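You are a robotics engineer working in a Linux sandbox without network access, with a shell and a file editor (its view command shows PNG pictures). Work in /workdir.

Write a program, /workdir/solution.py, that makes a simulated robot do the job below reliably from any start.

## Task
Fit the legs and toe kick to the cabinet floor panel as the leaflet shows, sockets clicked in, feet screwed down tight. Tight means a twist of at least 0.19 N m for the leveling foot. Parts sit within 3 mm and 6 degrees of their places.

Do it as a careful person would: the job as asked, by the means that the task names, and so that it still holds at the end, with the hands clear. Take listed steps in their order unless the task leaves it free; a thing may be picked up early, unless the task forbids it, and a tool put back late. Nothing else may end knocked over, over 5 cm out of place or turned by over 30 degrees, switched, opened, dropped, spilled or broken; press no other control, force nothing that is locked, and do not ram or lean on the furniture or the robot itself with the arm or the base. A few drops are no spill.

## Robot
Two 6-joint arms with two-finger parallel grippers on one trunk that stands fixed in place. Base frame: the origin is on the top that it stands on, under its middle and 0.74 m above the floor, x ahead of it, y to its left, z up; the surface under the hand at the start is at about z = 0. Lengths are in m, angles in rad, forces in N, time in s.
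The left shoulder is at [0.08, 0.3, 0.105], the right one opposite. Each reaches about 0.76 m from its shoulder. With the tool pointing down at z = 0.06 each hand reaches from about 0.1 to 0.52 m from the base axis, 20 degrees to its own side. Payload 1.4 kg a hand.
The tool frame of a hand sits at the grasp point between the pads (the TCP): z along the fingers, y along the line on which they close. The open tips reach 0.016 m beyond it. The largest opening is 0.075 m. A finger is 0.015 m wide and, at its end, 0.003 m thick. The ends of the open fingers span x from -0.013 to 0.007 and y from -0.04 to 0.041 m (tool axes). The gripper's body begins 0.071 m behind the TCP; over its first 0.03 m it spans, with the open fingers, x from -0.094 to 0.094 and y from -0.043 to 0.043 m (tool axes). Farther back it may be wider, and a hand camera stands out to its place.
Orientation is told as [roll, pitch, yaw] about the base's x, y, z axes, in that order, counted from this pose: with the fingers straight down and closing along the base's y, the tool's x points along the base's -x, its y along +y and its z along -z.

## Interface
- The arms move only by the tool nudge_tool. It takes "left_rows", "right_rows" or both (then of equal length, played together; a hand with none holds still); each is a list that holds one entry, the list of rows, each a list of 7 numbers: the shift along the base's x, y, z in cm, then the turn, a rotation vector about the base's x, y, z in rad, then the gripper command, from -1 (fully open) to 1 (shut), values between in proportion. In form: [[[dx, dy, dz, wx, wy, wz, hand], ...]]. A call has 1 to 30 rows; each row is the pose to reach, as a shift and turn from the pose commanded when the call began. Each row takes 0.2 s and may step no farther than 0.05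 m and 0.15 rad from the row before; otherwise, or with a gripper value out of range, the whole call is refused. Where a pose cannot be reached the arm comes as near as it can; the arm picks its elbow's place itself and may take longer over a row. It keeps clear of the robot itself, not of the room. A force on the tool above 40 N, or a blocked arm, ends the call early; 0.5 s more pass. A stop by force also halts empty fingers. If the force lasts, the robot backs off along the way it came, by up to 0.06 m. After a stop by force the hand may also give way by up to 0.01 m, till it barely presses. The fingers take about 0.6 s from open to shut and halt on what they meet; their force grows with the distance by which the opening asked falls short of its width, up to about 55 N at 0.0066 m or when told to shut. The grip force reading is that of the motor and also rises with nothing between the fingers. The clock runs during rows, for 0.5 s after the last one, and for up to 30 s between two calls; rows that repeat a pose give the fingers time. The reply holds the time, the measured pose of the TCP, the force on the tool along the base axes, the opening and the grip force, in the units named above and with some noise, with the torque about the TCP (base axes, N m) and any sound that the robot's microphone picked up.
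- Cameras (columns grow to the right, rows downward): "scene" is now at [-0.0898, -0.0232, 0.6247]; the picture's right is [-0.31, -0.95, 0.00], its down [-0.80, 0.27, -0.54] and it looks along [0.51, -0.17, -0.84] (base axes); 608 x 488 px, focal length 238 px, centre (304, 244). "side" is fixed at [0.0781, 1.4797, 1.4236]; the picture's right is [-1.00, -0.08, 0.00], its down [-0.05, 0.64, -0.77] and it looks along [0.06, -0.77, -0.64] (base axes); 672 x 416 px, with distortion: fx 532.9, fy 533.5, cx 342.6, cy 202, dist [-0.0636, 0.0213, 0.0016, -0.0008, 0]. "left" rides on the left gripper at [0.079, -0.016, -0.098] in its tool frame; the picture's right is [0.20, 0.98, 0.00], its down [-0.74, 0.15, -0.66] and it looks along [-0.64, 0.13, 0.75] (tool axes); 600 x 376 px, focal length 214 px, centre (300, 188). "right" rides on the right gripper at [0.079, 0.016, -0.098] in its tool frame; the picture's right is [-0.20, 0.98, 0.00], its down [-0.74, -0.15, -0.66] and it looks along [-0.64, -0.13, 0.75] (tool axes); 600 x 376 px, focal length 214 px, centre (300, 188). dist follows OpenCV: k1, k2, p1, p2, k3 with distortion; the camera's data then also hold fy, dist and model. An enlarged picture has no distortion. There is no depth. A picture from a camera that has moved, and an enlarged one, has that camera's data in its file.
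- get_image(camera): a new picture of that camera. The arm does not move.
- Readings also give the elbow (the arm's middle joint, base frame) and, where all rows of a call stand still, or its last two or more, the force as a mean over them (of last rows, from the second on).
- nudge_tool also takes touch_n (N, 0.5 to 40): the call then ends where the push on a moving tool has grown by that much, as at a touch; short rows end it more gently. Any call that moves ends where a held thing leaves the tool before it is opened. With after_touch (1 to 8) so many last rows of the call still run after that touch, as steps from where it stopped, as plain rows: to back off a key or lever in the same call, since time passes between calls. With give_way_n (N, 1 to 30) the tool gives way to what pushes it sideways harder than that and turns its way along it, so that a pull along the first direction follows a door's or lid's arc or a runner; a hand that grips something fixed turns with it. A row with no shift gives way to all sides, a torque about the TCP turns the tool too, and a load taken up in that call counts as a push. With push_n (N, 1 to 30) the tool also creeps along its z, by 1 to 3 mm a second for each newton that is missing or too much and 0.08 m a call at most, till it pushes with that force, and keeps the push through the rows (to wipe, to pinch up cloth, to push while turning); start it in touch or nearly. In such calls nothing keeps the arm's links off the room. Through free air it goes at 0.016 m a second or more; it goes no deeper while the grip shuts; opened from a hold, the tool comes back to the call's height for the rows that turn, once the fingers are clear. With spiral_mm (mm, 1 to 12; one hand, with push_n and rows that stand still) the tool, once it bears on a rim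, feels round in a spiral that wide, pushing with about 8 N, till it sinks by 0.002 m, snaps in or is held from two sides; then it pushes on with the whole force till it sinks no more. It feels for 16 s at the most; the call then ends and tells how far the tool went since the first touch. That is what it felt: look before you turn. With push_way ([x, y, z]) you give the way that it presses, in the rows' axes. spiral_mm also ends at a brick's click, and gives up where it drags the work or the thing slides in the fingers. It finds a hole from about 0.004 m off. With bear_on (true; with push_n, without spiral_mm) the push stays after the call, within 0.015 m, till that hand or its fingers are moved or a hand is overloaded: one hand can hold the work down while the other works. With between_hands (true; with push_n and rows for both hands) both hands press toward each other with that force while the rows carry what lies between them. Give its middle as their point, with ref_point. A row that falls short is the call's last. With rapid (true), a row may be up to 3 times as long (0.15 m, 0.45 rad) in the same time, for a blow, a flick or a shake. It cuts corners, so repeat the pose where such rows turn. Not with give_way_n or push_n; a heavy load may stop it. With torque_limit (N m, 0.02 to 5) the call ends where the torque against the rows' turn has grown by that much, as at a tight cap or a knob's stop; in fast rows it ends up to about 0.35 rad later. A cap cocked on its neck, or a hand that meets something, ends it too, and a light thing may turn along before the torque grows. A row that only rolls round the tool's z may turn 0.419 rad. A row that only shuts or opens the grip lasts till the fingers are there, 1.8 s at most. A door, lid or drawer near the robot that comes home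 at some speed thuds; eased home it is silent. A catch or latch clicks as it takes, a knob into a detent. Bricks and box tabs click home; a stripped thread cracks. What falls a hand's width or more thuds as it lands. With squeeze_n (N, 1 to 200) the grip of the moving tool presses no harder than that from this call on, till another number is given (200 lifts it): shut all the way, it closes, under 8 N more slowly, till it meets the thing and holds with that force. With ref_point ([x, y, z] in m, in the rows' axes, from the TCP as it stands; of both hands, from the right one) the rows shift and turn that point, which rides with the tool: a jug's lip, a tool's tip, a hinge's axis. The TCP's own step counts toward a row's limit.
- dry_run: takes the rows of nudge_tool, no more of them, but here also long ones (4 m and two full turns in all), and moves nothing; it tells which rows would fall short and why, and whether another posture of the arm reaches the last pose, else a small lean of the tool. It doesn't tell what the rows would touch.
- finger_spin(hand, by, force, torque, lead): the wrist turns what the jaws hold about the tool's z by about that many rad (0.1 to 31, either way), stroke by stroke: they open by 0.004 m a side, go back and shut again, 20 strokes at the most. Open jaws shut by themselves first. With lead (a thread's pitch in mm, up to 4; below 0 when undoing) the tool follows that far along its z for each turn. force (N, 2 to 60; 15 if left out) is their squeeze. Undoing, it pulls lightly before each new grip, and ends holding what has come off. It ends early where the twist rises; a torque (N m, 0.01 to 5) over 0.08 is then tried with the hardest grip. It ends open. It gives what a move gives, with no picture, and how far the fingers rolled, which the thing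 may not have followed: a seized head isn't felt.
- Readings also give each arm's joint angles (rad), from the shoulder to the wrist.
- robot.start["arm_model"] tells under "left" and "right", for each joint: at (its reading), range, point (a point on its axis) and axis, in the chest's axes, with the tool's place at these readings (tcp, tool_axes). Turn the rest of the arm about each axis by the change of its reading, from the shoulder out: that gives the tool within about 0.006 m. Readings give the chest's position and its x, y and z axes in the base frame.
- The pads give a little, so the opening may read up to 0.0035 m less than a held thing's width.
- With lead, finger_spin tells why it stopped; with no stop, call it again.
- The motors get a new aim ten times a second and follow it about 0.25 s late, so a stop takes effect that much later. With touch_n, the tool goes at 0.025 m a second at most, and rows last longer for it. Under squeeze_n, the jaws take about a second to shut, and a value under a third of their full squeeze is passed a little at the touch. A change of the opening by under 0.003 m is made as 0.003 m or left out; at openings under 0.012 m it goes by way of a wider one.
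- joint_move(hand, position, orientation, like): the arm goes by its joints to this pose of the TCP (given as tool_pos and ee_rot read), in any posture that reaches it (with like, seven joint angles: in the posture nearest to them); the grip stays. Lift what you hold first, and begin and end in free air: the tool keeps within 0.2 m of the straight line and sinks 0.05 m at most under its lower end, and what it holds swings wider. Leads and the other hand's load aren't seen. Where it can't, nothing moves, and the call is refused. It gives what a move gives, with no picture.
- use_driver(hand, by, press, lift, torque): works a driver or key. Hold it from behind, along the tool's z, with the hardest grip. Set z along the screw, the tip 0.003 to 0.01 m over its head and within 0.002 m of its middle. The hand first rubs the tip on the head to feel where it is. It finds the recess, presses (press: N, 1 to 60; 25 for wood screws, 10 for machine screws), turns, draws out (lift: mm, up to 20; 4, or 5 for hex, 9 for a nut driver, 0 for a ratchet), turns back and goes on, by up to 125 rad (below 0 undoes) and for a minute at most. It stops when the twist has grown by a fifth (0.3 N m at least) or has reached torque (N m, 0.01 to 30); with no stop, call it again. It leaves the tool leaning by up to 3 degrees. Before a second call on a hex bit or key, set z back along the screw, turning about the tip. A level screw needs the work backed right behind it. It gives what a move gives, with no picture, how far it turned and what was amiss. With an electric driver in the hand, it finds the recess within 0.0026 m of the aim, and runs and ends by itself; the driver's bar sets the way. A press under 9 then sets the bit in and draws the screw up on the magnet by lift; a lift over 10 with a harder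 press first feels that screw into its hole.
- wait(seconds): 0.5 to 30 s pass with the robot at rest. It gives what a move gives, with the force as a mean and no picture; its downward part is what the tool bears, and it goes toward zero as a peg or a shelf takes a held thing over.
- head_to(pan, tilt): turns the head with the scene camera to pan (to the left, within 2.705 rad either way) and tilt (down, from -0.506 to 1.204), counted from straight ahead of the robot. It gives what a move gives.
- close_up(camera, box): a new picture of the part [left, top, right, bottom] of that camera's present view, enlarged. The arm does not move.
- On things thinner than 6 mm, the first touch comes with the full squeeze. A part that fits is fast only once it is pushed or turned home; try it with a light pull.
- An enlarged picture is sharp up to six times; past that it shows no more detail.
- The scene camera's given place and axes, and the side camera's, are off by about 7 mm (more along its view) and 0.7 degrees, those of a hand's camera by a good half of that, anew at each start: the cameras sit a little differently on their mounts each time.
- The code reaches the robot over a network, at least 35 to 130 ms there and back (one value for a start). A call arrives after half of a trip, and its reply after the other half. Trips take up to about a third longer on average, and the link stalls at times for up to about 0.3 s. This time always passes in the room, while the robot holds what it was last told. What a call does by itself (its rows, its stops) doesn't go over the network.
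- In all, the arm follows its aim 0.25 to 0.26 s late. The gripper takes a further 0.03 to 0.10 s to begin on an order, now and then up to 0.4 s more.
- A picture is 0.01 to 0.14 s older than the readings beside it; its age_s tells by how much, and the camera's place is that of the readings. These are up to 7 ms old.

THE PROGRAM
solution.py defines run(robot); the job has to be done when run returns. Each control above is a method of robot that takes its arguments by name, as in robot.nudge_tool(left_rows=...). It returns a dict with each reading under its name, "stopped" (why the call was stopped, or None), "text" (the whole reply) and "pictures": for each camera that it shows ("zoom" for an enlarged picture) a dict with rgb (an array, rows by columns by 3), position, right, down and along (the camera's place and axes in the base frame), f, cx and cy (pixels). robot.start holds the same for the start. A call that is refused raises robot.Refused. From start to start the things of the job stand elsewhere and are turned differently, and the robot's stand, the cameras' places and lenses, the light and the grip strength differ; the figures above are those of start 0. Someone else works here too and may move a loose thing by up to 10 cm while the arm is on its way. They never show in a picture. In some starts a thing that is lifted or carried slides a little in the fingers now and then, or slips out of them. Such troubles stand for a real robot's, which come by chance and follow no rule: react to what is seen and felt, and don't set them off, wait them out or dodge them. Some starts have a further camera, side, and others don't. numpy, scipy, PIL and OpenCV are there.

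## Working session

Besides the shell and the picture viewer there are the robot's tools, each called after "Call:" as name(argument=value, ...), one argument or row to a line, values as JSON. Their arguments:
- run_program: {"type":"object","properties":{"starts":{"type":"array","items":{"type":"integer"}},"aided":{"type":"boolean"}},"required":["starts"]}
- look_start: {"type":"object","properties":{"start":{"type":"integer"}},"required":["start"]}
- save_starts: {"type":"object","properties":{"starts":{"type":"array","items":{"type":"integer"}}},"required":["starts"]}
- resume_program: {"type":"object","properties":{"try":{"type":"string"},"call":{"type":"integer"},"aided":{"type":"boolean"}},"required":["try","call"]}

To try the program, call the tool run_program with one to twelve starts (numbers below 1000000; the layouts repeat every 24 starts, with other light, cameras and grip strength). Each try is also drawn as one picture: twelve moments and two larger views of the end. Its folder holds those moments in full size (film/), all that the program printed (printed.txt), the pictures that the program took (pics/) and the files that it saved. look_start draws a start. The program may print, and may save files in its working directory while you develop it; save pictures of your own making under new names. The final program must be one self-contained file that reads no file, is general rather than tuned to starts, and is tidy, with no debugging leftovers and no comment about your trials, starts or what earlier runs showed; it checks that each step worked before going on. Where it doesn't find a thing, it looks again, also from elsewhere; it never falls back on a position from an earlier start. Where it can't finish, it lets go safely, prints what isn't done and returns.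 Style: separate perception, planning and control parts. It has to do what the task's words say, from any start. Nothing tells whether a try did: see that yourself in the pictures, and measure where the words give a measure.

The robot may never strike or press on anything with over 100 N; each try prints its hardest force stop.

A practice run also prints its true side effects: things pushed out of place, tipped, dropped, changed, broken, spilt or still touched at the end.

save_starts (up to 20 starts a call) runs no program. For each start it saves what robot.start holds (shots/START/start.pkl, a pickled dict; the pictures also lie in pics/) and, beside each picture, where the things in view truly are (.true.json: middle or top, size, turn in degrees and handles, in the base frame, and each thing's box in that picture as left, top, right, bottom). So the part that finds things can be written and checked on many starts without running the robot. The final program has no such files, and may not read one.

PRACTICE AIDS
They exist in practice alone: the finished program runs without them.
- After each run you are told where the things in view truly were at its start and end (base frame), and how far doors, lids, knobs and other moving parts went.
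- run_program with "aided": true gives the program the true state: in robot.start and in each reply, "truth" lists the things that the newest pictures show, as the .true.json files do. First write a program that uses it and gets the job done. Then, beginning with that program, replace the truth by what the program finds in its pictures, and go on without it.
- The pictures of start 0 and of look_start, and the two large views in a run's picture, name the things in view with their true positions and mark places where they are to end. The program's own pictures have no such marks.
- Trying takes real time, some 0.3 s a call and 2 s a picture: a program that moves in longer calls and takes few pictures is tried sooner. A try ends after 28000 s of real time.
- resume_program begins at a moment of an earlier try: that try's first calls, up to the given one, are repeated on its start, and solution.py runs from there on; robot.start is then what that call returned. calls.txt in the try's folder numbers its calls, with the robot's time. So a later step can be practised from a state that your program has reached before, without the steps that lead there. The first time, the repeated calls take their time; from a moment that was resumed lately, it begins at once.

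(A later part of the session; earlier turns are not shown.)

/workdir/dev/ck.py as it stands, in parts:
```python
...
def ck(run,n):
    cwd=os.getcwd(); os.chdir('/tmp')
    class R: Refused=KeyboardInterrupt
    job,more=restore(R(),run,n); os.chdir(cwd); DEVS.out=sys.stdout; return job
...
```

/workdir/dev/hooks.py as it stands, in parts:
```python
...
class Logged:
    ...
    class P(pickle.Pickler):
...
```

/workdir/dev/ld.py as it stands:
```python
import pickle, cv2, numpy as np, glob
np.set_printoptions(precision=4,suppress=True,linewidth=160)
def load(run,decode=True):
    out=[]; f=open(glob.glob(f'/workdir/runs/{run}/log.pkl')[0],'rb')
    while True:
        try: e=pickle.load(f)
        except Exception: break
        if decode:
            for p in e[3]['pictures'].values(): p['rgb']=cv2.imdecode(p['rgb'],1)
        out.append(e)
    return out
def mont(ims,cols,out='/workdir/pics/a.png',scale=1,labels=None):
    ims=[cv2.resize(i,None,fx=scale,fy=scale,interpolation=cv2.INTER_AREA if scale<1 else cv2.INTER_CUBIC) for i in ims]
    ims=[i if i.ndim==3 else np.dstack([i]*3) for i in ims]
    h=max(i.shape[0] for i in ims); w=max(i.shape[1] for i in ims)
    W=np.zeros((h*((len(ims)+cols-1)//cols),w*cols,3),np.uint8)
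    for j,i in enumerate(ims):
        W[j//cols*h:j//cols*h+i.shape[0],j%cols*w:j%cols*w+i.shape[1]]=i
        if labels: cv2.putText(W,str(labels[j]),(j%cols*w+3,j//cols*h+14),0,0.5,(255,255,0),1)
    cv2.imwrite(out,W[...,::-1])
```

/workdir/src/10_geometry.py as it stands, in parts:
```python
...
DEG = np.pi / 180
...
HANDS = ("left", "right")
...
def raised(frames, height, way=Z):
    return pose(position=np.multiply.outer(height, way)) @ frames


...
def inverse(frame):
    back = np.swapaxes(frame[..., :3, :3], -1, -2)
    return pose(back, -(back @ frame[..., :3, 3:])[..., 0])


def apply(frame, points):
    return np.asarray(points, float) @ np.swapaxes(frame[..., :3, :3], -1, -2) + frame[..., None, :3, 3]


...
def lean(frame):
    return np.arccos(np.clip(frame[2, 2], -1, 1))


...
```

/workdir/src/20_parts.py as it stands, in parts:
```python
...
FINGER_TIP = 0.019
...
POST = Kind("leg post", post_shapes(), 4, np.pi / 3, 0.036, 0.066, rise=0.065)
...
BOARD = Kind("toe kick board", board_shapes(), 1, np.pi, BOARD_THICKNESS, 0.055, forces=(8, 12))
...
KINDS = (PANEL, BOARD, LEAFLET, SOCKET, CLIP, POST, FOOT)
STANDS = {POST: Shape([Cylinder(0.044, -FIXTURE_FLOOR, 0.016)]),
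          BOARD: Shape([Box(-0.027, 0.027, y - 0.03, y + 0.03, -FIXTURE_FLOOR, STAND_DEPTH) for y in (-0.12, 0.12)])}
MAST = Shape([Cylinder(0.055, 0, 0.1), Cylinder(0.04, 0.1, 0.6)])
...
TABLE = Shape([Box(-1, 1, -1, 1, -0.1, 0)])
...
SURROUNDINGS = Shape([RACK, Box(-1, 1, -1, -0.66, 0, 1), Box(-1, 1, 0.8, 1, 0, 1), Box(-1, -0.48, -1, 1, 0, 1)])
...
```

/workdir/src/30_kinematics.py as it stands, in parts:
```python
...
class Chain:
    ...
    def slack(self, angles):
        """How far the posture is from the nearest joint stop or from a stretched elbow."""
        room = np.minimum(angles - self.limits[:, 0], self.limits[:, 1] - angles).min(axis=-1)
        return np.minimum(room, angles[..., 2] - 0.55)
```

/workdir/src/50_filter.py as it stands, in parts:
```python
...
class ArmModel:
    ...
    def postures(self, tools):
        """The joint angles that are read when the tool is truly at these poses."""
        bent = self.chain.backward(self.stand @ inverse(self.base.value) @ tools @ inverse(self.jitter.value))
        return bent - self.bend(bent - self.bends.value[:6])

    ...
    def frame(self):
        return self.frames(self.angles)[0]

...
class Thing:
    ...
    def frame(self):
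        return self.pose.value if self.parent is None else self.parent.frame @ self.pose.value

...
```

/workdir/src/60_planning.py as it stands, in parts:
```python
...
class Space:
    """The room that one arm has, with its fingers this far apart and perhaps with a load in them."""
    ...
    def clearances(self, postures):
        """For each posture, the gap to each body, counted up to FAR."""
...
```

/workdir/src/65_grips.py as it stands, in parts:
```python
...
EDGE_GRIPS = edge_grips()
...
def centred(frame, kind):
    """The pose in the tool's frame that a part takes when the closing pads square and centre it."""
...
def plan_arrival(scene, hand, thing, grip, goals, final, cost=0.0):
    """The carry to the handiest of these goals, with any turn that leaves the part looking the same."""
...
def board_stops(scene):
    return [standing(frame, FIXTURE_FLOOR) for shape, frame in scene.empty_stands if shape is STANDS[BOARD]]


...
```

```bash
cd /workdir; sed -n 1,135p src/65_grips.py; sed -n 150,215p src/65_grips.py
```

```text
# ======================================================================================
# Planning: grips and hand-overs
# ======================================================================================

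GRIP_STEP = 10 * DEG
LEANS = np.arange(-40, 41, 10) * DEG
FACE_ON = LEANS > 15 * DEG  # with these the hand's camera looks along the axis of the part


def jaw_opening(kind):
    return min(MAX_OPENING, kind.width + (0.016 if kind is CLIP else 0.024))


def grips_on(kind):
    """Tool poses in the part's frame, by turn about its axis and by lean, and what each costs in itself."""
    turns = np.array([-90, 90]) * DEG if kind is BOARD else np.arange(0, 2 * np.pi - 1e-6, GRIP_STEP)
    leaning = pose(rot(np.outer(LEANS, Y)) @ TOOL_DOWN) @ shift(*-PAD)
    grips = shift(z=kind.grip_height) @ spin(turns)[:, None] @ leaning
    spheres = hand_spheres(kind.width + 0.004)
    gaps = (kind.shape.distance(apply(grips, spheres[:, :3])) - spheres[:, 3]).min(axis=-1)
    if kind is CLIP:
        spheres = np.vstack([hand_spheres(opening) for opening in np.linspace(kind.width, jaw_opening(kind), 4)])
        slot = Shape(kind.shape.solids[1:])
        gaps = np.minimum(gaps, (slot.distance(apply(grips, spheres[:, :3])) - spheres[:, 3]).min(axis=-1) - 5 * MM)
    return grips, np.where(gaps > 0, (LEANS / (25 * DEG)) ** 2, np.inf)


def edge_grips(count=9000):
    """Grips anywhere along the board's upper edge, also shallow or askew ones, and what each costs in itself."""
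    widest = np.array([0.012, 0.16, 0.011, 32 * DEG, 40 * DEG])
    draws = np.random.default_rng(0).uniform(-widest, widest, (count, 5))
    aside, along, shallow, askew, leaning = draws.T
    edge = pose(rot(np.outer(askew, Y)), np.c_[aside, along, np.full(count, BOARD_HEIGHT)])
    grips = edge @ spin(np.resize([-90, 90], count) * DEG) @ pose(position=np.outer(shallow - 0.026, Z))
    grips = grips @ pose(rot(np.outer(leaning, Y)) @ TOOL_DOWN) @ shift(z=-FINGER_TIP)
    spheres = hand_spheres(jaw_opening(BOARD))
    clear = (BOARD.shape.distance(apply(grips, spheres[:, :3])) - spheres[:, 3]).min(axis=1) > 3 * MM
    costs = (draws / widest) ** 2 @ (1, 12, 0, 4, 2) + (1 + shallow / widest[2]) ** 2
    return grips[clear], costs[clear]


GRIPS = {kind: grips_on(kind) for kind in KINDS if kind.width}
EDGE_GRIPS = edge_grips()
UPSIDE_DOWN = pose(rot(np.pi * Y), BOARD_HEIGHT * Z)


def pose_costs(space, tools, rise, committed=False, way=Z):
    """How awkward it is to come straight down this way to each of these tool poses; infinite if it can't be done.

    A hand that is committed to its grip may use the reserve that was planned in.  After setbacks it is left more
    and more to the robot to say how near to its own body a hand may come.
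    """
    least_slack, least_gap = (0.02, -4 * MM) if committed else (0.06, 1 * MM)
    flat = tools.reshape(-1, 4, 4)
    postures = space.arm.postures(raised(flat, np.array([[0], [0.5], [1]]) * rise, way))
    slack = space.arm.chain.slack(postures).min(axis=0)
    refused = remoteness(postures[0], space.refusals)
    costs, reached = np.full(len(flat), np.inf), (slack > least_slack) & (refused > 0.08)
    if reached.any():
        gaps = space.clearances(postures[:, reached].reshape(-1, 6)).reshape(3, reached.sum(), -1).min(axis=0)
        cramped = np.sum(np.maximum(0, 1 - gaps / 0.02) ** 2, axis=1)
        strained = np.maximum(0, 1 - slack[reached] / 0.45) ** 2 + np.maximum(0, 1 - refused[reached] / 0.4)
        effort = remoteness(postures[2, reached], space.arm.angles)
        gaps[:, -1] += space.daring
        costs[reached] = np.where(gaps.min(axis=1) > least_gap, 4 * cramped + 3 * strained + 0.5 * effort, np.inf)
    return costs.reshape(tools.shape[:-2])


def is_hidden(space, tools, point):
    """For each tool pose, whether something stands between the hand's camera and the point."""
    eyes = (tools @ space.arm.mount.value)[..., None, :3, 3]
    line = (point + np.linspace(0.1, 0.8, 12)[:, None] * (eyes - point)).reshape(-1, 12, 3)
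    gaps = [space.gap(shape, frame, line, np.zeros(12)) for shape, frame in space.bodies]
    return (np.min(gaps, axis=0) < 4 * MM).reshape(tools.shape[:-2])


def grip_costs(scene, hand, thing, frame, any_turn=False):
    """The cost of each grip on a part at this pose; with any_turn, at the best of the poses that look the same."""
    kind, (grips, _) = thing.kind, GRIPS[thing.kind]
    space = Space(scene, hand, jaw_opening(kind), but=[thing], alone=True)
    costs = pose_costs(space, frame @ grips, kind.rise) + scene.random.uniform(0, scene.whim, grips.shape[:2])
    costs += ((frame @ grips)[..., 2, 1] / (10 * DEG)) ** 2  # jaws that aren't level may graze it on the way down
    if any_turn:
        costs += 8 * kind.flat * FACE_ON
        stride = int(round(kind.period / (2 * np.pi) * len(grips)))
        costs = np.min([np.roll(costs, k, axis=0) for k in range(0, len(grips), stride)], axis=0)
        return costs if thing.spin_known or kind is CLIP else (costs + np.minimum(costs, 20).mean(axis=0)) / 2
    return costs + 2.5 * is_hidden(space, raised(frame @ grips, kind.rise), apply(frame, kind.shape.middle)[0])


def centred(frame, kind):
    """The pose in the tool's frame that a part takes when the closing pads square and centre it."""
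    if kind is BOARD:
        frame = frame @ UPSIDE_DOWN if frame[2, 2] > 0 else frame
        turn = np.cross(frame[:3, 0] * np.sign(frame[1, 0]), Y)
    else:
        turn = np.cross(frame[:3, 2], frame[:3, 2] * (1, 0, 1))
    held_at = apply(frame, kind.grip_height * Z)[0] * (1, 0, 1)
    return pose(rot(turn) @ frame[:3, :3], held_at) @ shift(z=-kind.grip_height)


class Carry:
    """One hand takes a part with this grip and brings it to the goal: its seat if final, else a stop on the way.

    The hand comes down to the part from the given way.
    """

    def __init__(self, hand, thing, grip, goal, cost, final):
        self.hand, self.thing, self.grip, self.goal, self.cost, self.final = hand, thing, grip, goal, cost, final
        self.way = Z
        self.tools = [goal @ grip] if thing.held else [thing.frame @ grip, goal @ grip]
        self.pushes = [0] * (len(self.tools) - 1) + [thing.kind.forces[0] if final else 0]


def cheapest(plans):
    return min((plan for plan in plans if plan and np.isfinite(plan.cost)), key=lambda plan: plan.cost, default=None)


def best_grip(kind, costs):
    grips, own = GRIPS[kind]
    return grips.reshape(-1, 4, 4)[np.argmin(costs + own)], np.min(costs + own)


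def plan_arrival(scene, hand, thing, grip, goals, final, cost=0.0):
    """The carry to the handiest of these goals, with any turn that leaves the part looking the same."""
    goals = np.reshape(goals, (-1, 1, 4, 4)) @ spin(np.arange(0, 2 * np.pi - 1e-6, thing.kind.period))
    space = Space(scene, hand, jaw_opening(thing.kind), but=[thing], alone=True)
    costs = pose_costs(space, goals @ grip, thing.kind.rise, committed=thing.held)
    if np.isfinite(costs).any():
        return Carry(hand, thing, grip, goals.reshape(-1, 4, 4)[costs.argmin()], cost, final)
    return None


    return None


def plan_carry(scene, hand, thing, goal, final=True):
    if thing.held:
        return plan_arrival(scene, hand, thing, inverse(thing.pose.value), goal, final)
    if thing.toppled:
        return plan_raising(scene, hand, thing, goal, final)
    costs = grip_costs(scene, hand, thing, thing.frame)
    if np.isfinite(costs).any():
        grip, cost = best_grip(thing.kind, costs + grip_costs(scene, hand, thing, goal, any_turn=True))
        return cheapest([plan_arrival(scene, hand, thing, grip, goal, final, cost)])
    return None


def free_spots(scene, thing, hands):
    """Places on the table or the panel where a part can stand clear of all else, the handiest first."""
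    spots = np.array(list(itertools.product(np.arange(0.1, 0.5, 0.02), np.arange(-0.5, 0.5, 0.02), [0.0])))
    on_panel = apply(inverse(scene.panel.frame), spots)
    over = np.all(abs(on_panel[:, :2]) < (0.12 - 0.03, 0.19 - 0.03), axis=1)
    over &= length(on_panel[:, None, :2] - HOLES).min(axis=1) > 0.055
    spots[over, 2] = PANEL_TOP
    bodies = scene.bodies(but=[thing]) + [(MAST, pose())] + [(ARM_BASE, arm.base.value) for arm in scene.arms.values()]
    room = np.min([np.where(over & (shape is PANEL.shape), 1.0, shape.distance(apply(inverse(frame), spots + 0.01 * Z)))
                   for shape, frame in bodies], axis=0)
    room *= over | scene.is_table(spots)
    reach = np.max([length(spots[:, :2] - scene.arms[hand].chain.base) for hand in hands], axis=0)
    order = np.argsort(np.maximum(reach, 0.3) - np.minimum(room, 0.09))
    return apart([shift(*spot) for spot in spots[order][room[order] > 0.055][:150]], 0.035)


def standing(frame, floor):
    return shift(*frame[:2, 3], floor) @ spin(heading(frame))


def board_stops(scene):
    return [standing(frame, FIXTURE_FLOOR) for shape, frame in scene.empty_stands if shape is STANDS[BOARD]]


def plan_hand_over(scene, thing, goal):
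    """A carry to a stop from which a hand, most often the other one, can take the part on to the goal."""
    if thing.kind is BOARD:
        stops = board_stops(scene) if thing.dropped_at is not None else []
        return cheapest(plan_carry(scene, hand, thing, stop, final=False) for hand in HANDS for stop in stops[:1])
    own = GRIPS[thing.kind][1]
    takes = {hand: grip_costs(scene, hand, thing, thing.frame) for hand in HANDS}
    gives = {hand: grip_costs(scene, hand, thing, goal, any_turn=True) + own for hand in HANDS}
    options = []
    for first, second in itertools.product(HANDS, HANDS):
        if np.isinf(takes[first]).all() or np.isinf(gives[second]).all():
            continue
        for spot in free_spots(scene, thing, (first, second))[:4]:
            puts, retakes = (grip_costs(scene, hand, thing, spot) for hand in (first, second))
            for k in range(len(own)):
                onward = (np.roll(retakes, -k, axis=0) + gives[second]).min()
                stop = spot @ spin(2 * np.pi * k / len(own))
                grip, cost = best_grip(thing.kind, takes[first] + np.roll(puts, -k, axis=0))
                both = 3 + max(cost, onward) + 0.3 * min(cost, onward)
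                options.append(Carry(first, thing, grip, stop, both, final=False))
    return cheapest(options)


class Drag:
    """Shut fingers come down to this pose at a clip, and go along the run; the clip goes this share of the way."""

    OPENING = 0.012
```

```bash
cd /workdir; grep -v "  move" runs/094_start240/out.txt | grep -i "SETBACK\|REFUSED\|CARRY\|FOUND\|track toe\|end " | tail -n +5 | head -44 | cut -c1-170; sed -n 1,175p src/20_parts.py
```

```text
[476 37s]     track toe kick board q 0.86 n 193 s 3.1 d 0.29 [303 181   4] True err [10.9  7.   0.6] yaw 2.3 tilt 107/69.3
[477 37s]     track toe kick board q 0.77 n 107 s 0.8 d 0.28 [302 182   5] True err [10.7  7.   0.8] yaw 2.6 tilt 107/69.7
[477 37s]    end 0.25 [0.59 0.23]
[480 41s]     track toe kick board q 0.79 n 186 s 7.1 d 0.36 [302 181   6] True err [10.9  6.6  1.8] yaw 1.7 tilt 107/70.1
[481 41s]     track toe kick board q 0.73 n 86 s 2.9 d 0.36 [302 182   6] True err [10.5  7.   1.7] yaw 1.7 tilt 107/70.3
[481 41s]    end None [0.76 0.58]
[483 44s]     track toe kick board q 0.87 n 55 s 9.3 d 0.27 [303 184   5] True err [11.6  8.7  0.6] yaw 2.3 tilt 107/70.9
[484 44s]     track toe kick board q 0.86 n 56 s 2.0 d 0.27 [302 182   6] True err [10.8  7.6  1.5] yaw 2.1 tilt 107/71.0
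[484 44s]    end 0.0 [0.91 0.58]
[488 50s]     track toe kick board q 0.71 n 115 s 27.0 d 0.17 [301 182   8] True err [10.1  7.2  2.1] yaw 2.4 tilt 107/72.3
[489 51s]     track toe kick board q 0.78 n 115 s 9.7 d 0.17 [301 183   7] True err [9.9 7.4 1.6] yaw 1.9 tilt 107/72.5
[489 52s] SETBACK no hand can do this with the toe kick board 
[490 55s] SETBACK no hand can do this with the toe kick board 
[495 66s]     FOUND toe kick board q 0.86 n 239 s 13.8 d 0.30 [302 183   8] True err [10.3  6.9 -0. ] yaw 3.6 tilt 107/76.8
[495 68s] SETBACK no hand can do this with the toe kick board 
[497 76s]     FOUND toe kick board q 0.89 n 260 s 0.2 d 0.35 [305 183   8] True err [13.4  6.6 -0.4] yaw 3.6 tilt 107/77.6
[497 78s] SETBACK no hand can do this with the toe kick board 
[499 86s]     FOUND toe kick board q 0.87 n 230 s 0.3 d 0.28 [303 183   7] True err [11.6  7.9  1.7] yaw 1.3 tilt 107/72.5
[499 88s] SETBACK no hand can do this with the toe kick board 
[503 103s]     FOUND toe kick board q 0.86 n 260 s 15.7 d 0.31 [301 182   4] True err [9.9 7.1 0.6] yaw 2.7 tilt 107/69.6
[503 105s] SETBACK no hand can do this with the toe kick board 
[505 113s]     FOUND toe kick board q 0.92 n 260 s 22.2 d 0.33 [302 180   1] True err [10.2  6.3 -1. ] yaw 2.5 tilt 107/66.1
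[505 115s] CARRY right toe kick board [0.3  0.18 0.  ] [ 0.42 -0.16  0.03] True 17.557049558763264 [ -5.48 -43.07  92.75]
[507 119s]     track toe kick board q 0.84 n 230 s 3.1 d 0.32 [303 181   3] True err [10.9  6.9  0.4] yaw 2.2 tilt 107/67.8
[508 120s]     track toe kick board q 0.81 n 108 s 9.8 d 0.32 [303 182   6] True err [11.7  7.7  1.2] yaw 1.6 tilt 107/70.6
[508 120s]    end None [0.61 0.47]
[510 122s]     track toe kick board q 0.90 n 196 s 7.4 d 0.32 [302 182   6] True err [10.3  6.8  1.6] yaw 1.8 tilt 107/70.6
[511 123s]     track toe kick board q 0.90 n 65 s 1.2 d 0.32 [302 182   5] True err [10.9  7.3  1. ] yaw 2.2 tilt 107/70.6
[511 123s]    end 0.0 [0.87 0.57]
[513 125s]     track toe kick board q 0.88 n 260 s 2.4 d 0.27 [302 183   6] True err [10.9  8.   1. ] yaw 2.1 tilt 107/70.9
[514 125s]     track toe kick board q 0.79 n 116 s 4.0 d 0.27 [302 183   6] True err [10.7  7.9  1.2] yaw 2.1 tilt 107/71.0
[514 125s]    end -0.25 [0.65 0.26]
[519 133s]     track toe kick board q 0.80 n 117 s 26.8 d 0.16 [297 181   8] True err [5.8 6.1 2.2] yaw 2.4 tilt 107/72.4
[520 134s]     track toe kick board q 0.82 n 118 s 4.3 d 0.16 [298 182   7] True err [7.  6.6 1.3] yaw 2.2 tilt 107/72.4
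[520 135s] SETBACK no hand can do this with the toe kick board 
[521 138s] SETBACK no hand can do this with the toe kick board 
[526 149s]     FOUND toe kick board q 0.92 n 260 s 9.6 d 0.36 [302 182   6] True err [10.1  6.7  0.3] yaw 2.8 tilt 107/73.4
[526 151s] SETBACK no hand can do this with the toe kick board 


# ======================================================================================
# The parts, the fixtures and the gripper.  A part's origin is the middle of its underside.
# ======================================================================================

PANEL_TOP = 0.018
HOLES = [(0.055, 0.135), (0.055, -0.135), (-0.075, 0.135), (-0.075, -0.135)]  # kick side first
SOCKET_SPIGOT, SOCKET_FLANGE_TOP, SOCKET_HEIGHT = 0.010, 0.014, 0.038
BARREL = SOCKET_HEIGHT - SOCKET_FLANGE_TOP
FLANGE_TOP = PANEL_TOP + SOCKET_FLANGE_TOP - SOCKET_SPIGOT  # of a fitted socket, over the table
CLIP_SLOT, CLIP_FLOOR, CLIP_HEIGHT = 0.0438, 0.003, 0.030
RING_RADIUS, RING_HEIGHT = 0.0245, 0.022
POST_SPIGOT, POST_SHOULDER, POST_HEIGHT = 0.025, 0.082, 0.106
FOOT_HUB, FOOT_HEIGHT = 0.028, 0.040
THREAD_LENGTH, THREAD_PITCH = 0.009, 0.003
BOARD_LENGTH, BOARD_THICKNESS, BOARD_HEIGHT = 0.380, 0.012, 0.076
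FIXTURE_FLOOR, STAND_DEPTH = 0.004, 0.020
BOARD_PLAY = 15 * DEG  # how far the board can tip in its stands
SHEET_RISE = np.array([0.149, 0.0, 0.262])
FINGER_TIP = 0.019
PAD = np.array([-0.003, 0.0, 0.006])


def turned_shape(steps, rims, extra_edges=(), extra_solids=()):
    """A stack of cylinders (radius, low, high) with visible rims (radius, height)."""
    cylinders = [Cylinder(*step) for step in steps]
    edges = [circle_edge(radius, z, int(12 + 1200 * radius)) for radius, z in rims]
    return Shape(cylinders + list(extra_solids), edges + list(extra_edges), cylinders)


def socket_shapes():
    steps = [(0.0165, 0, SOCKET_SPIGOT), (0.027, SOCKET_SPIGOT, SOCKET_FLANGE_TOP),
             (0.020, SOCKET_FLANGE_TOP, SOCKET_HEIGHT)]
    rims = [(0.0163, 0), (0.027, 0.0098), (0.027, 0.0138), (0.0201, 0.0138), (0.0201, SOCKET_HEIGHT)]
    bore = loop_edge(ring(0.0143, SOCKET_HEIGHT, 6), 2.5 * MM)
    return turned_shape(steps, rims, [bore]), turned_shape(steps, rims)


def clip_shapes():
    steps, rims = [(RING_RADIUS, 0, RING_HEIGHT)], [(RING_RADIUS, 0), (RING_RADIUS, RING_HEIGHT), (0.0206, RING_HEIGHT)]
    near, far, wall, half = 0.0335, 0.053, 0.003, 0.016
    solids = [Box(0.02, near, -0.008, 0.008, 0, 0.022), Box(near, far, -half, half, 0, CLIP_FLOOR),
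              Box(near, near + wall, -half, half, 0, 0.029), Box(far - wall, far, -half, half, 0, 0.029)]
    edges = [line_edge((x, -half, z), (x, half, z), 3 * MM)
             for x, z in [(near, CLIP_HEIGHT), (far, CLIP_HEIGHT), (far, 0), (far - wall, CLIP_FLOOR)]]
    for side in (-1, 1):
        edges += [line_edge((x, side * half, CLIP_FLOOR), (x, side * half, 0.026))
                  for x in (near, near + wall, far - wall, far)]
        edges += [line_edge((near, side * half, 0), (far, side * half, 0)),
                  line_edge((0.025, side * 0.008, 0.022), (near, side * 0.008, 0.022))]
    return turned_shape(steps, rims, edges, solids), turned_shape(steps, rims)


def post_shapes():
    steps = [(0.018, POST_SPIGOT, POST_SHOULDER - MM), (0.0057, POST_SHOULDER, POST_HEIGHT - MM)]
    rims = [(0.018, 0.0252), (0.018, POST_SHOULDER - MM), (0.017, POST_SHOULDER), (0.0049, POST_HEIGHT)]
    corners = ring(0.0139, 0.0, 6)
    spigot = [loop_edge(corners, 2.5 * MM)] + [line_edge(c, c + 0.02 * Z, 3 * MM) for c in corners]
    whole = turned_shape(steps, rims, spigot, [Cylinder(0.0119, 0, POST_SPIGOT)])
    return whole, turned_shape(steps, rims)


def foot_shapes():
    shape = turned_shape([(0.018, 0, FOOT_HUB), (0.027, FOOT_HUB, FOOT_HEIGHT - 1.5 * MM)],
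                         [(0.0178, 0), (0.027, FOOT_HUB), (0.0261, FOOT_HEIGHT)])
    return shape, shape


def board_shapes():
    inset = 0.22 * MM  # its eased edges make it look a little smaller than it is
    half_thickness, half_length = BOARD_THICKNESS / 2 - inset, BOARD_LENGTH / 2 - inset
    box = Box(-half_thickness, half_thickness, -half_length, half_length, inset, BOARD_HEIGHT - inset)
    shape = Shape([box], [box.edges()])
    return shape, shape


def panel_shapes():
    box = Box(-0.12, 0.12, -0.19, 0.19, 0, PANEL_TOP)
    label = loop_edge(rectangle(0.0992, 0.119, -0.1, 0.1, PANEL_TOP))
    holes = [circle_edge(0.0173, PANEL_TOP, 36, hole) for hole in HOLES]
    return Shape([box], [loop_edge(box.corners[4:]), label] + holes), Shape([box], [label])


def leaflet_shapes():
    """The leaflet's stand; its origin is the middle of the sheet's lower edge and it leans toward +x."""
    sheet = 0.002 * Z + np.outer([-0.21, 0.21, 0.21, -0.21], Y) + np.outer([0, 0, 1, 1], SHEET_RISE)
    shape = Shape([Solid(np.vstack([sheet, rectangle(0.002, 0.19, -0.21, 0.21, 0)]))], [loop_edge(sheet, 6 * MM)])
    return shape, shape


class Kind:
    """What is known of a sort of part.

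    The probe is the share of its shape that looks the same however the part is turned; the period is the turn
    after which all of it does.  It is gripped across this width and at this height; rise is how far the hand
    keeps above it, or it above its seat, to be clear.  It is pushed home with one of the forces after the other.
    A flat part doesn't show how it is tilted to a camera that looks straight down on it.
    """

    def __init__(self, name, shapes, count, period, width=None, grip_height=None, rise=0.045, forces=(12, 20),
                 flat=False):
        self.name, self.count, self.period, self.flat = name, count, period, flat
        self.shape, self.probe = shapes
        self.width, self.grip_height, self.rise, self.forces = width, grip_height, rise, forces


SOCKET = Kind("leg socket", socket_shapes(), 4, np.pi / 3, 0.040, 0.032, forces=(28, 33, 37))
CLIP = Kind("kick board clip", clip_shapes(), 2, 2 * np.pi, 0.049, 0.017, flat=True)
POST = Kind("leg post", post_shapes(), 4, np.pi / 3, 0.036, 0.066, rise=0.065)
FOOT = Kind("leveling foot", foot_shapes(), 4, 10 * DEG, 0.054, 0.034, rise=0.038, forces=(7, 12), flat=True)
BOARD = Kind("toe kick board", board_shapes(), 1, np.pi, BOARD_THICKNESS, 0.055, forces=(8, 12))
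PANEL = Kind("floor panel", panel_shapes(), 1, 2 * np.pi)
LEAFLET = Kind("leaflet", leaflet_shapes(), 1, 2 * np.pi)
KINDS = (PANEL, BOARD, LEAFLET, SOCKET, CLIP, POST, FOOT)

STANDS = {POST: Shape([Cylinder(0.044, -FIXTURE_FLOOR, 0.016)]),
          BOARD: Shape([Box(-0.027, 0.027, y - 0.03, y + 0.03, -FIXTURE_FLOOR, STAND_DEPTH) for y in (-0.12, 0.12)])}
MAST = Shape([Cylinder(0.055, 0, 0.1), Cylinder(0.04, 0.1, 0.6)])
ARM_BASE = Shape([Cylinder(0.055, -0.1, 0.15), Box(-0.044, 0.044, -0.107, 0.107, -0.1, 0.03)])
TABLE = Shape([Box(-1, 1, -1, 1, -0.1, 0)])
RACK = Box(-0.1, 1, -1, -0.565, 0, 1)  # at the table's right-hand end; this and the bounds are told from the panel
SURROUNDINGS = Shape([RACK, Box(-1, 1, -1, -0.66, 0, 1), Box(-1, 1, 0.8, 1, 0, 1), Box(-1, -0.48, -1, 1, 0, 1)])
UNSEEN = Shape([Box(-1, 1, -1, 1, -1, 0.12)])

ENDS = np.array([0, np.pi])
BOARD_END = Box(-BOARD_THICKNESS / 2, BOARD_THICKNESS / 2, BOARD_LENGTH / 2 - 0.04, BOARD_LENGTH / 2, 0, BOARD_HEIGHT)

FINGER_TINT = np.array([1.1, 1.0, 0.88])  # their grey in the workshop's warm light
FINGER_SECTIONS = [(FINGER_TIP, -0.004, 0.003), (-0.008, -0.029, 0.007), (-0.033, -0.05, 0.017),
                   (-0.05, -0.071, 0.024), (-0.071, -0.089, 0.024)]  # height, back edge, thickness
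FINGER_OUTLINE = np.array([(-28.6, 0.7, -9.4), (-5.7, -0.1, 15.1), (5.0, 1.9, 18.8), (5.1, 7.6, -12.3),
                           (5.5, 22.1, -47.6)]) * MM


def finger_shape(side):
    """The finger on the tool's +y or -y side, with the origin on its pad."""
    cuts = [rectangle(back, 0.006, 0, side * thickness, z) for z, back, thickness in FINGER_SECTIONS]
    return Shape([Solid(np.vstack(pair)) for pair in zip(cuts, cuts[1:])])


def finger_edges(opening, eye):
    """The outlines of both fingers as the hand's camera sees them, in the tool's axes about the eye."""
    edges = []
    for side in (-1, 1):
        outline = FINGER_OUTLINE * (1, side, 1) + side * opening / 2 * Y - eye
        outline = outline if side * outline[0, 1] > 4 * MM else outline[2:]
        edges += [line_edge(a, b, 2 * MM) for a, b in zip(outline, outline[1:])]
    return Shape([], edges)


def finger_patches(opening):
    """Points in the tool's frame on the faces of both fingers that the hand's camera sees."""
    heights = np.linspace(-0.02, -0.045, 8)
    front = [(0.0055, 0.003 - share * (0.3 * z + 0.004), z) for z in heights for share in (0, 0.5, 1)]
    inner = [(x, 0, z) for z in heights for x in (0, -0.007, -0.014)]
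    return np.vstack([np.multiply(front + inner, (1, side, 1)) + side * opening / 2 * Y for side in (-1, 1)])


def hand_spheres(opening):
    """Centres in the tool's frame and radii of spheres that fill the fingers, the gripper's body and the camera."""
    finger = [(0.016, 0.0025, (-0.003, 0.004)), (0.006, 0.003, (-0.011, 0.003)),
              (-0.004, 0.004, (-0.02, -0.009, 0.002)), (-0.017, 0.006, (-0.029, -0.015, 0.0)),
              (-0.033, 0.0095, (-0.04, -0.022, -0.004)), (-0.052, 0.013, (-0.056, -0.034, -0.007)),
              (-0.065, 0.011, (-0.08,))]
    camera = [(0.083, -0.105), (0.055, -0.125), (0.02, -0.135)]
    spheres = [(x, side * (opening / 2 + 0.9 * r), z, r) for z, r, xs in finger for x in xs for side in (-1, 1)]
    spheres += [(x, y, -0.087, 0.023) for x in (-0.073, -0.044, -0.015) for y in (-0.027, 0, 0.027)]
    spheres += [(-0.044, 0, z, 0.036) for z in (-0.12, -0.15, -0.18)]
    spheres += [(x, y, z, 0.021) for x, z in camera for y in (-0.014, 0.014)]
    return np.array(spheres)


FINGERS = {side: finger_shape(side) for side in (-1, 1)}
PALM = Shape([Box(-0.094, 0.007, -0.05, 0.05, -0.11, -0.062)])
```

View /workdir/runs/094_start240/film.png

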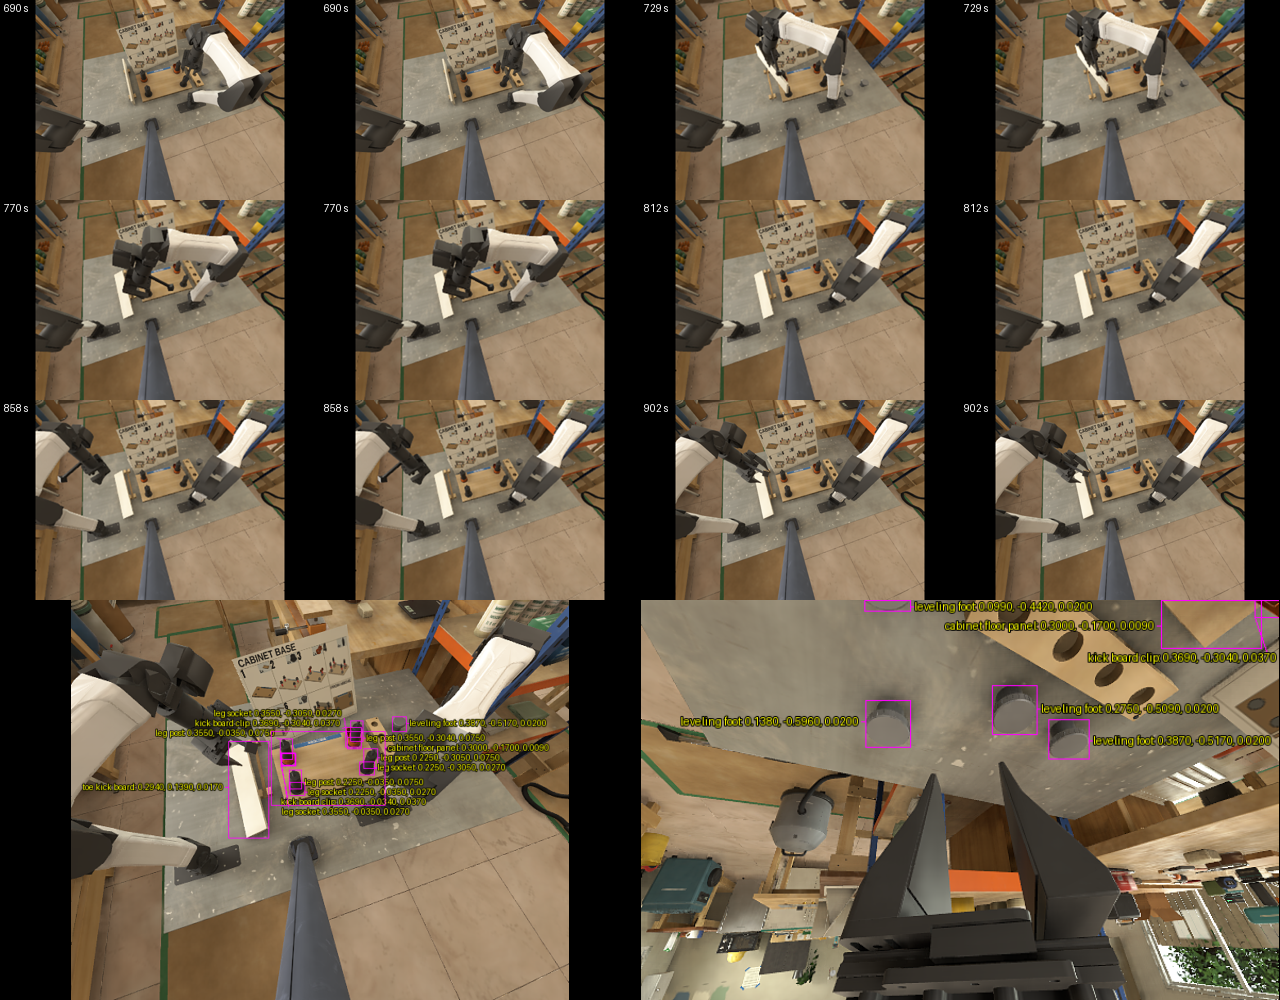

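```bash
cd /workdir/dev; cat fw.py; cat fb.py; ls ../runs/094_start240/ck_* | xargs -n1 basename | tr '\n' ' '; cat ../src/30_kinematics.py
```

```text
from fb import *
for run in sys.argv[1:] or RUNS:
    for n,job,v,truth in views(run):
        sc=job.scene; b=sc.board
        if not b.known: v.find_dropped_board(); f=n
        else: v.track(b)
    if not b.known: print(run,'not found'); continue
    W=b.frame; print(run,'found',f,np.round(1e3*(apply(W,b.shape.middle)[0]-truth['centre'])),'tilt %.0f/%s'%(lean(W)/DEG,truth['tilt']),'up',np.round(W[:3,2],2),np.round(1e3*apply(W,[[0,-.19,.076],[0,.19,.076],[0,-.19,0],[0,.19,0]])).astype(int).tolist())
    for h in HANDS:
        sp=Space(sc,h,0.036,but=[b],alone=True)
        for side in (pose(),UPSIDE_DOWN):
            fr=W@side
            if fr[2,2]<-.3: continue
            T=fr@EDGE_GRIPS[0]; P=sp.arm.postures(raised(T,np.array([[0],[.5],[1]])*.045,fr[:3,2])); sl=sp.arm.chain.slack(P).min(0)
            ok=sl>0.06; g=sp.clearances(P[:,ok].reshape(-1,6)).reshape(3,ok.sum(),-1).min(0) if ok.any() else np.zeros((0,3))
            k=g.min(1).argmax() if ok.any() else 0
            print('   ',h,np.round(fr[:3,2],1),'reach',ok.sum(),'free',(g.min(1)>.001).sum(),'best gap',ok.any() and round(1e3*g.min(1)[k],1),ok.any() and g[k].argmin(), ok.any() and np.round(1e3*apply(EDGE_GRIPS[0][ok][k],FINGER_TIP*Z)[0]))
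from ck import *
import time
RUNS={'085_start240':449,'086_start240':449,'087_start240':451,'088_start240':449,'089_start240':454,'090_start240':454,'091_start240':451,'092_start240':449,'093_start240':453}
def rail(tilt,floor):
    rest = pose(rot(tilt * Y), (floor + abs(np.sin(tilt)) * BOARD_THICKNESS / 2) * Z)
    edge = apply(rest, BOARD_HEIGHT * Z - BOARD_THICKNESS / 2 * X)[0]
    return shift(-edge[0]) @ rest, edge[2]
def views(run):
    n=RUNS[run]; job=ck(run,467 if run[:3]=='085' else n); DEVS.out=open('/dev/null','w'); L=load(run); sc=job.scene
    for e in L:
        if e[3].get('truth'): T=[t for t in e[3]['truth'] if t['name']==BOARD.name] or None; truth=T[0] if T else locals().get('truth')
    if run[:3]=='085': truth={'centre':[.343,.037,.041],'yaw':8,'tilt':-1}
    else: 
        for a in job.arms.values():
            if a.load: a.load.dropped_at=a.model.frame[:2,3]; a.load.forget(); a.load=job.carry=None
    for e in L:
        if e[0]<=n or e[0]>n+24: continue
        if e[1] in('nudge_tool','joint_move'): [a.take(e[3]) for a in job.arms.values()]
        if e[1]=='get_image':
            h=e[2]['camera']; v=View(sc,h,e[3]['pictures'][h]); v.track_all(); yield e[0],job,v,truth
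if __name__=='__main__':
  ims=[]; labs=[]
  for run in sys.argv[1:] or RUNS:
    for n,job,v,truth in views(run):
        sc=job.scene; b=sc.board; t0=time.time()
        rails=[rail(t*DEG,f) for t in range(10,91,10) for f in (0.002,0.018)]
        fit=v.fit(b.shape)
        inside=lambda p: length(p[:2]-b.dropped_at)<0.3
        fr=scan_lines(fit,v.camera,rails,inside); t1=time.time()
        fr=[f for f in fr[:200] if all(sc.is_free(p,0.0,BOARD) for p in apply(f,b.shape.middle+np.outer(np.linspace(-.17,.17,7),Y)))]
        fr=apart(fr,0.02)[:5]; res=[]
        for f in fr:
            sp=variances(0.01,0.01,0.006,0,0,2.5*DEG); sp[3:,3:]+=np.outer(f[:3,1],f[:3,1])*(6*DEG)**2; c=np.cross(f[:3,1],Z); sp[3:,3:]+=np.outer(c,c)*(2.5*DEG)**2
            m=v.try_pose(b,f,sp)
            if m: res.append((m.quality,m))
        res.sort(key=lambda r:-r[0]); s=''
        for q,m in res[:2]:
            W=v.camera@m.frame; c=apply(W,b.shape.middle)[0]; ends=fit.end_edges(m.frame); ea=v.picture.agreement(m.frame[None],ends,1.0).mean() if len(ends) else 0
            s+=' | q %.2f n %d e %d %.2f d %.2f err %s yaw %.0f tilt %.0f/%s'%(q,m.count,len(ends),ea,length(m.frame[:3,3]),np.round(1e3*(c-truth['centre'])).astype(int),wrapped(heading(W@spin(np.pi/2))/DEG-truth['yaw'],180),lean(W)/DEG,truth['tilt'])
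        print(run[:3],n,'%.0f+%.0fs'%(t1-t0,time.time()-t1),s,flush=True)
        ims.append(overlay(v,b.shape,res[0][1].frame,scale=1,crop=False) if res else v.picture.rgb.astype(np.uint8)); labs.append(run[:3]+' %d'%n)
  mont(ims,6,scale=0.5,labels=labs,out='/workdir/pics/fb_%s.png'%sys.argv[1][:3])
ck_467.pkl ck_472.pkl ck_490.pkl ck_491.pkl ck_495.pkl ck_497.pkl ck_499.pkl ck_503.pkl ck_521.pkl ck_522.pkl 

# ======================================================================================
# Kinematics
# ======================================================================================

class Chain:
    """The six joints of one arm: a turning base, three parallel hinges, a wrist swing and a roll."""

    JOINTS = [0, 1, 3, 4, 5, 6]
    LEVEL = np.array([0, 0, np.pi / 2, 0, np.pi / 2, 0])
    MASSES = np.array([1.3, 0.9, 0.3, 0.35, 0.7])

    def __init__(self, model, chest):
        self.limits = np.array(model["range"])[self.JOINTS]
        self.start = self.zero = np.array(model["at"])[self.JOINTS]
        self.points = np.array(model["point"])[self.JOINTS] + chest
        self.axes = np.array(model["axis"])[self.JOINTS]
        self.axes /= length(self.axes)[:, None]
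        self.tool = pose(nearest_rotation(np.transpose(model["tool_axes"])), np.add(model["tcp"], chest))
        tool, axes, points = self.frames(self.LEVEL)
        self.zero, self.points, self.axes = self.LEVEL, points, np.round(axes)
        self.tool = pose(np.round(tool[:3, :3]), tool[:3, 3])
        self.base = points[0, :2]
        self.wrist = np.array([points[4, 0], self.base[1], points[5, 2]])

    def frames(self, angles):
        """The tool's pose and each joint's axis and place, for one posture or a stack of them."""
        angles = np.asarray(angles, float)
        turn, place = np.eye(3), np.zeros(angles.shape[:-1] + (3,))
        axes, points = [], []
        for i, (axis, point) in enumerate(zip(self.axes, self.points)):
            axes.append(np.broadcast_to(turn @ axis, place.shape))
            points.append(turn @ point + place)
            cross = np.cross(np.eye(3), axis)
            angle = (angles[..., i] - self.zero[i])[..., None, None]
            turn = turn @ (np.eye(3) + np.sin(angle) * cross + (1 - np.cos(angle)) * (cross @ cross))
            place = points[-1] - turn @ point
        return pose(turn, place) @ self.tool, np.stack(axes, axis=-2), np.stack(points, axis=-2)

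    def forward(self, angles):
        return self.frames(angles)[0]

    def weight_torques(self, angles):
        tool, axes, points = self.frames(angles)
        centres = [(points[..., 1, :] + points[..., 2, :]) / 2, (points[..., 2, :] + points[..., 3, :]) / 2,
                   points[..., 3, :], points[..., 4, :], tool[..., :3, 3] - 0.11 * tool[..., :3, 2]]
        torques = np.zeros(np.shape(angles))
        for link, (centre, mass) in enumerate(zip(centres, self.MASSES), start=1):
            levers = centre[..., None, :] - points[..., :link + 1, :]
            torques[..., :link + 1] += (np.cross(levers, -9.8 * mass * Z) * axes[..., :link + 1, :]).sum(axis=-1)
        return torques

    def backward(self, tool):
        """Joint angles for tool poses, elbow up; an elbow angle of zero where the arm is too short."""
        hand = tool @ inverse(self.tool)
        wrist = hand[..., :3, :3] @ self.wrist + hand[..., :3, 3]
        out = wrist[..., :2] - self.base
        bearing = np.arctan2(out[..., 1], out[..., 0])
        local = spin(-bearing)[..., :3, :3] @ hand[..., :3, :3]
        pitch = np.arctan2(-local[..., 2, 0], local[..., 0, 0])
        swing = np.arcsin(np.clip(local[..., 1, 0], -1, 1))
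        roll = np.arctan2(-local[..., 1, 2], local[..., 1, 1])
        plane = self.points[:, 0] - self.base[0] + 1j * self.points[:, 2]
        upper, fore = plane[2] - plane[1], plane[3] - plane[2]
        span = length(out) + 1j * wrist[..., 2] - (self.wrist[0] - self.points[3, 0]) * np.exp(-1j * pitch) - plane[1]
        bend = np.arccos(np.clip((abs(span) ** 2 - abs(upper) ** 2 - abs(fore) ** 2) / (2 * abs(upper * fore)), -1, 1))
        shoulder = np.angle(upper * (abs(upper) + abs(fore) * np.exp(-1j * bend)) / span)
        elbow = bend - np.angle(upper / fore)
        turns = [bearing * self.axes[0, 2], shoulder, elbow, wrapped(pitch - shoulder - elbow),
                 swing * self.axes[4, 2], roll * self.axes[5, 0]]
        angles = np.stack(turns, axis=-1) + self.zero
        angles[..., 2] *= bend > 0
        return angles

    def slack(self, angles):
        """How far the posture is from the nearest joint stop or from a stretched elbow."""
        room = np.minimum(angles - self.limits[:, 0], self.limits[:, 1] - angles).min(axis=-1)
        return np.minimum(room, angles[..., 2] - 0.55)
```

```bash
cd /workdir/dev; cat > x.py <<'E'
from ck import *
job=ck('094_start240',490); sc=job.scene; b=sc.board; W=b.frame
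print(b.known,lean(W)/DEG,np.round(W[:3,2],2),np.round(1e3*apply(W,[[0,-.19,.076],[0,.19,.076]])))
for h in HANDS:
    sp=Space(sc,h,0.036,but=[b],alone=True)
    names=[ {id(TABLE):'table',id(SURROUNDINGS):'sur',id(MAST):'mast',id(STANDS[BOARD]):'bstand',id(STANDS[POST]):'pstand'}.get(id(s)) or next((k.name for k in KINDS if s in (k.shape,k.probe)),'?') for s,f in sp.bodies]+['own']
    T=W@EDGE_GRIPS[0]; P=sp.arm.postures(raised(T,np.array([[0],[.5],[1]])*.045,W[:3,2])); sl=sp.arm.chain.slack(P).min(0)
    ok=sl>0.06; print(h,len(T),'reach',ok.sum())
    if not ok.any(): continue
    g=sp.clearances(P[:,ok].reshape(-1,6)).reshape(3,ok.sum(),-1)
    gm=g.min(0); o=np.argsort(-gm.min(1))[:8]
    for k in o:
        G=EDGE_GRIPS[0][ok][k]; print('  gap %.1f'%(1e3*gm[k].min()),names[gm[k].argmin()],'step',g[:,k].min(1).argmin(),'tip',np.round(1e3*apply(G,FINGER_TIP*Z)[0]),'askew %.0f'%(np.arccos(abs(G[0,1]))/DEG),'z',np.round(T[ok][k][:3,2],2),'slack %.2f'%sl[ok][k], 'arr', bool(plan_arrival(sc,h,b,inverse(centred(inverse(G),BOARD)),sc.panel.frame@job.seats[10].on_panel,True)), bool(plan_arrival(sc,h,b,inverse(centred(inverse(G),BOARD)),board_stops(sc)[0],False)))
E
python x.py
```

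```text
True 72.38623633711474 [ 0.07 -0.95  0.3 ] [[117.  97.  30.]
 [496. 124.  30.]]
left 3818 reach 21
  gap -1.8 leg post step 2 tip [  2. 111.  56.] askew 31 z [ 0.37  0.63 -0.68] slack 0.06 arr False True
  gap -10.1 leg post step 2 tip [  3. 159.  61.] askew 30 z [ 0.52  0.6  -0.61] slack 0.28 arr False False
  gap -10.3 bstand step 0 tip [  1. -56.  56.] askew 29 z [ 0.47  0.62 -0.63] slack 0.12 arr False False
  gap -12.1 leg post step 0 tip [  1. -10.  57.] askew 31 z [ 0.45  0.61 -0.65] slack 0.10 arr False True
  gap -12.4 bstand step 0 tip [ 4. -5. 53.] askew 32 z [ 0.45  0.6  -0.66] slack 0.19 arr False False
  gap -14.0 bstand step 1 tip [  4. -30.  52.] askew 28 z [ 0.46  0.64 -0.62] slack 0.15 arr False False
  gap -16.5 leg post step 2 tip [ 0. 33. 62.] askew 27 z [ 0.55  0.62 -0.56] slack 0.14 arr False True
  gap -17.2 leg post step 2 tip [  2. 154.  51.] askew 24 z [ 0.48  0.67 -0.57] slack 0.11 arr False False
right 3818 reach 2155
  gap -1.8 leg post step 2 tip [  2. 111.  56.] askew 31 z [ 0.37  0.63 -0.68] slack 1.08 arr True False
  gap -2.7 leg post step 2 tip [ 2. 44. 60.] askew 31 z [-0.34  0.61 -0.72] slack 0.28 arr False False
  gap -5.2 leg post step 2 tip [  1. -10.  57.] askew 31 z [ 0.45  0.61 -0.65] slack 0.80 arr True True
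  gap -5.7 leg post step 2 tip [ -3. 115.  63.] askew 32 z [ 0.21  0.65 -0.73] slack 0.84 arr False False
  gap -6.2 leg post step 2 tip [  5. 108.  60.] askew 28 z [ 0.33  0.67 -0.67] slack 1.08 arr True False
  gap -7.6 leg post step 2 tip [  2. -82.  54.] askew 31 z [ 0.25  0.66 -0.71] slack 0.26 arr False True
  gap -7.7 leg post step 2 tip [   7. -113.   48.] askew 31 z [-0.06  0.65 -0.75] slack 0.17 arr False False
  gap -7.8 bstand step 1 tip [  3. -79.  56.] askew 32 z [ 0.2   0.65 -0.73] slack 0.22 arr False True
```

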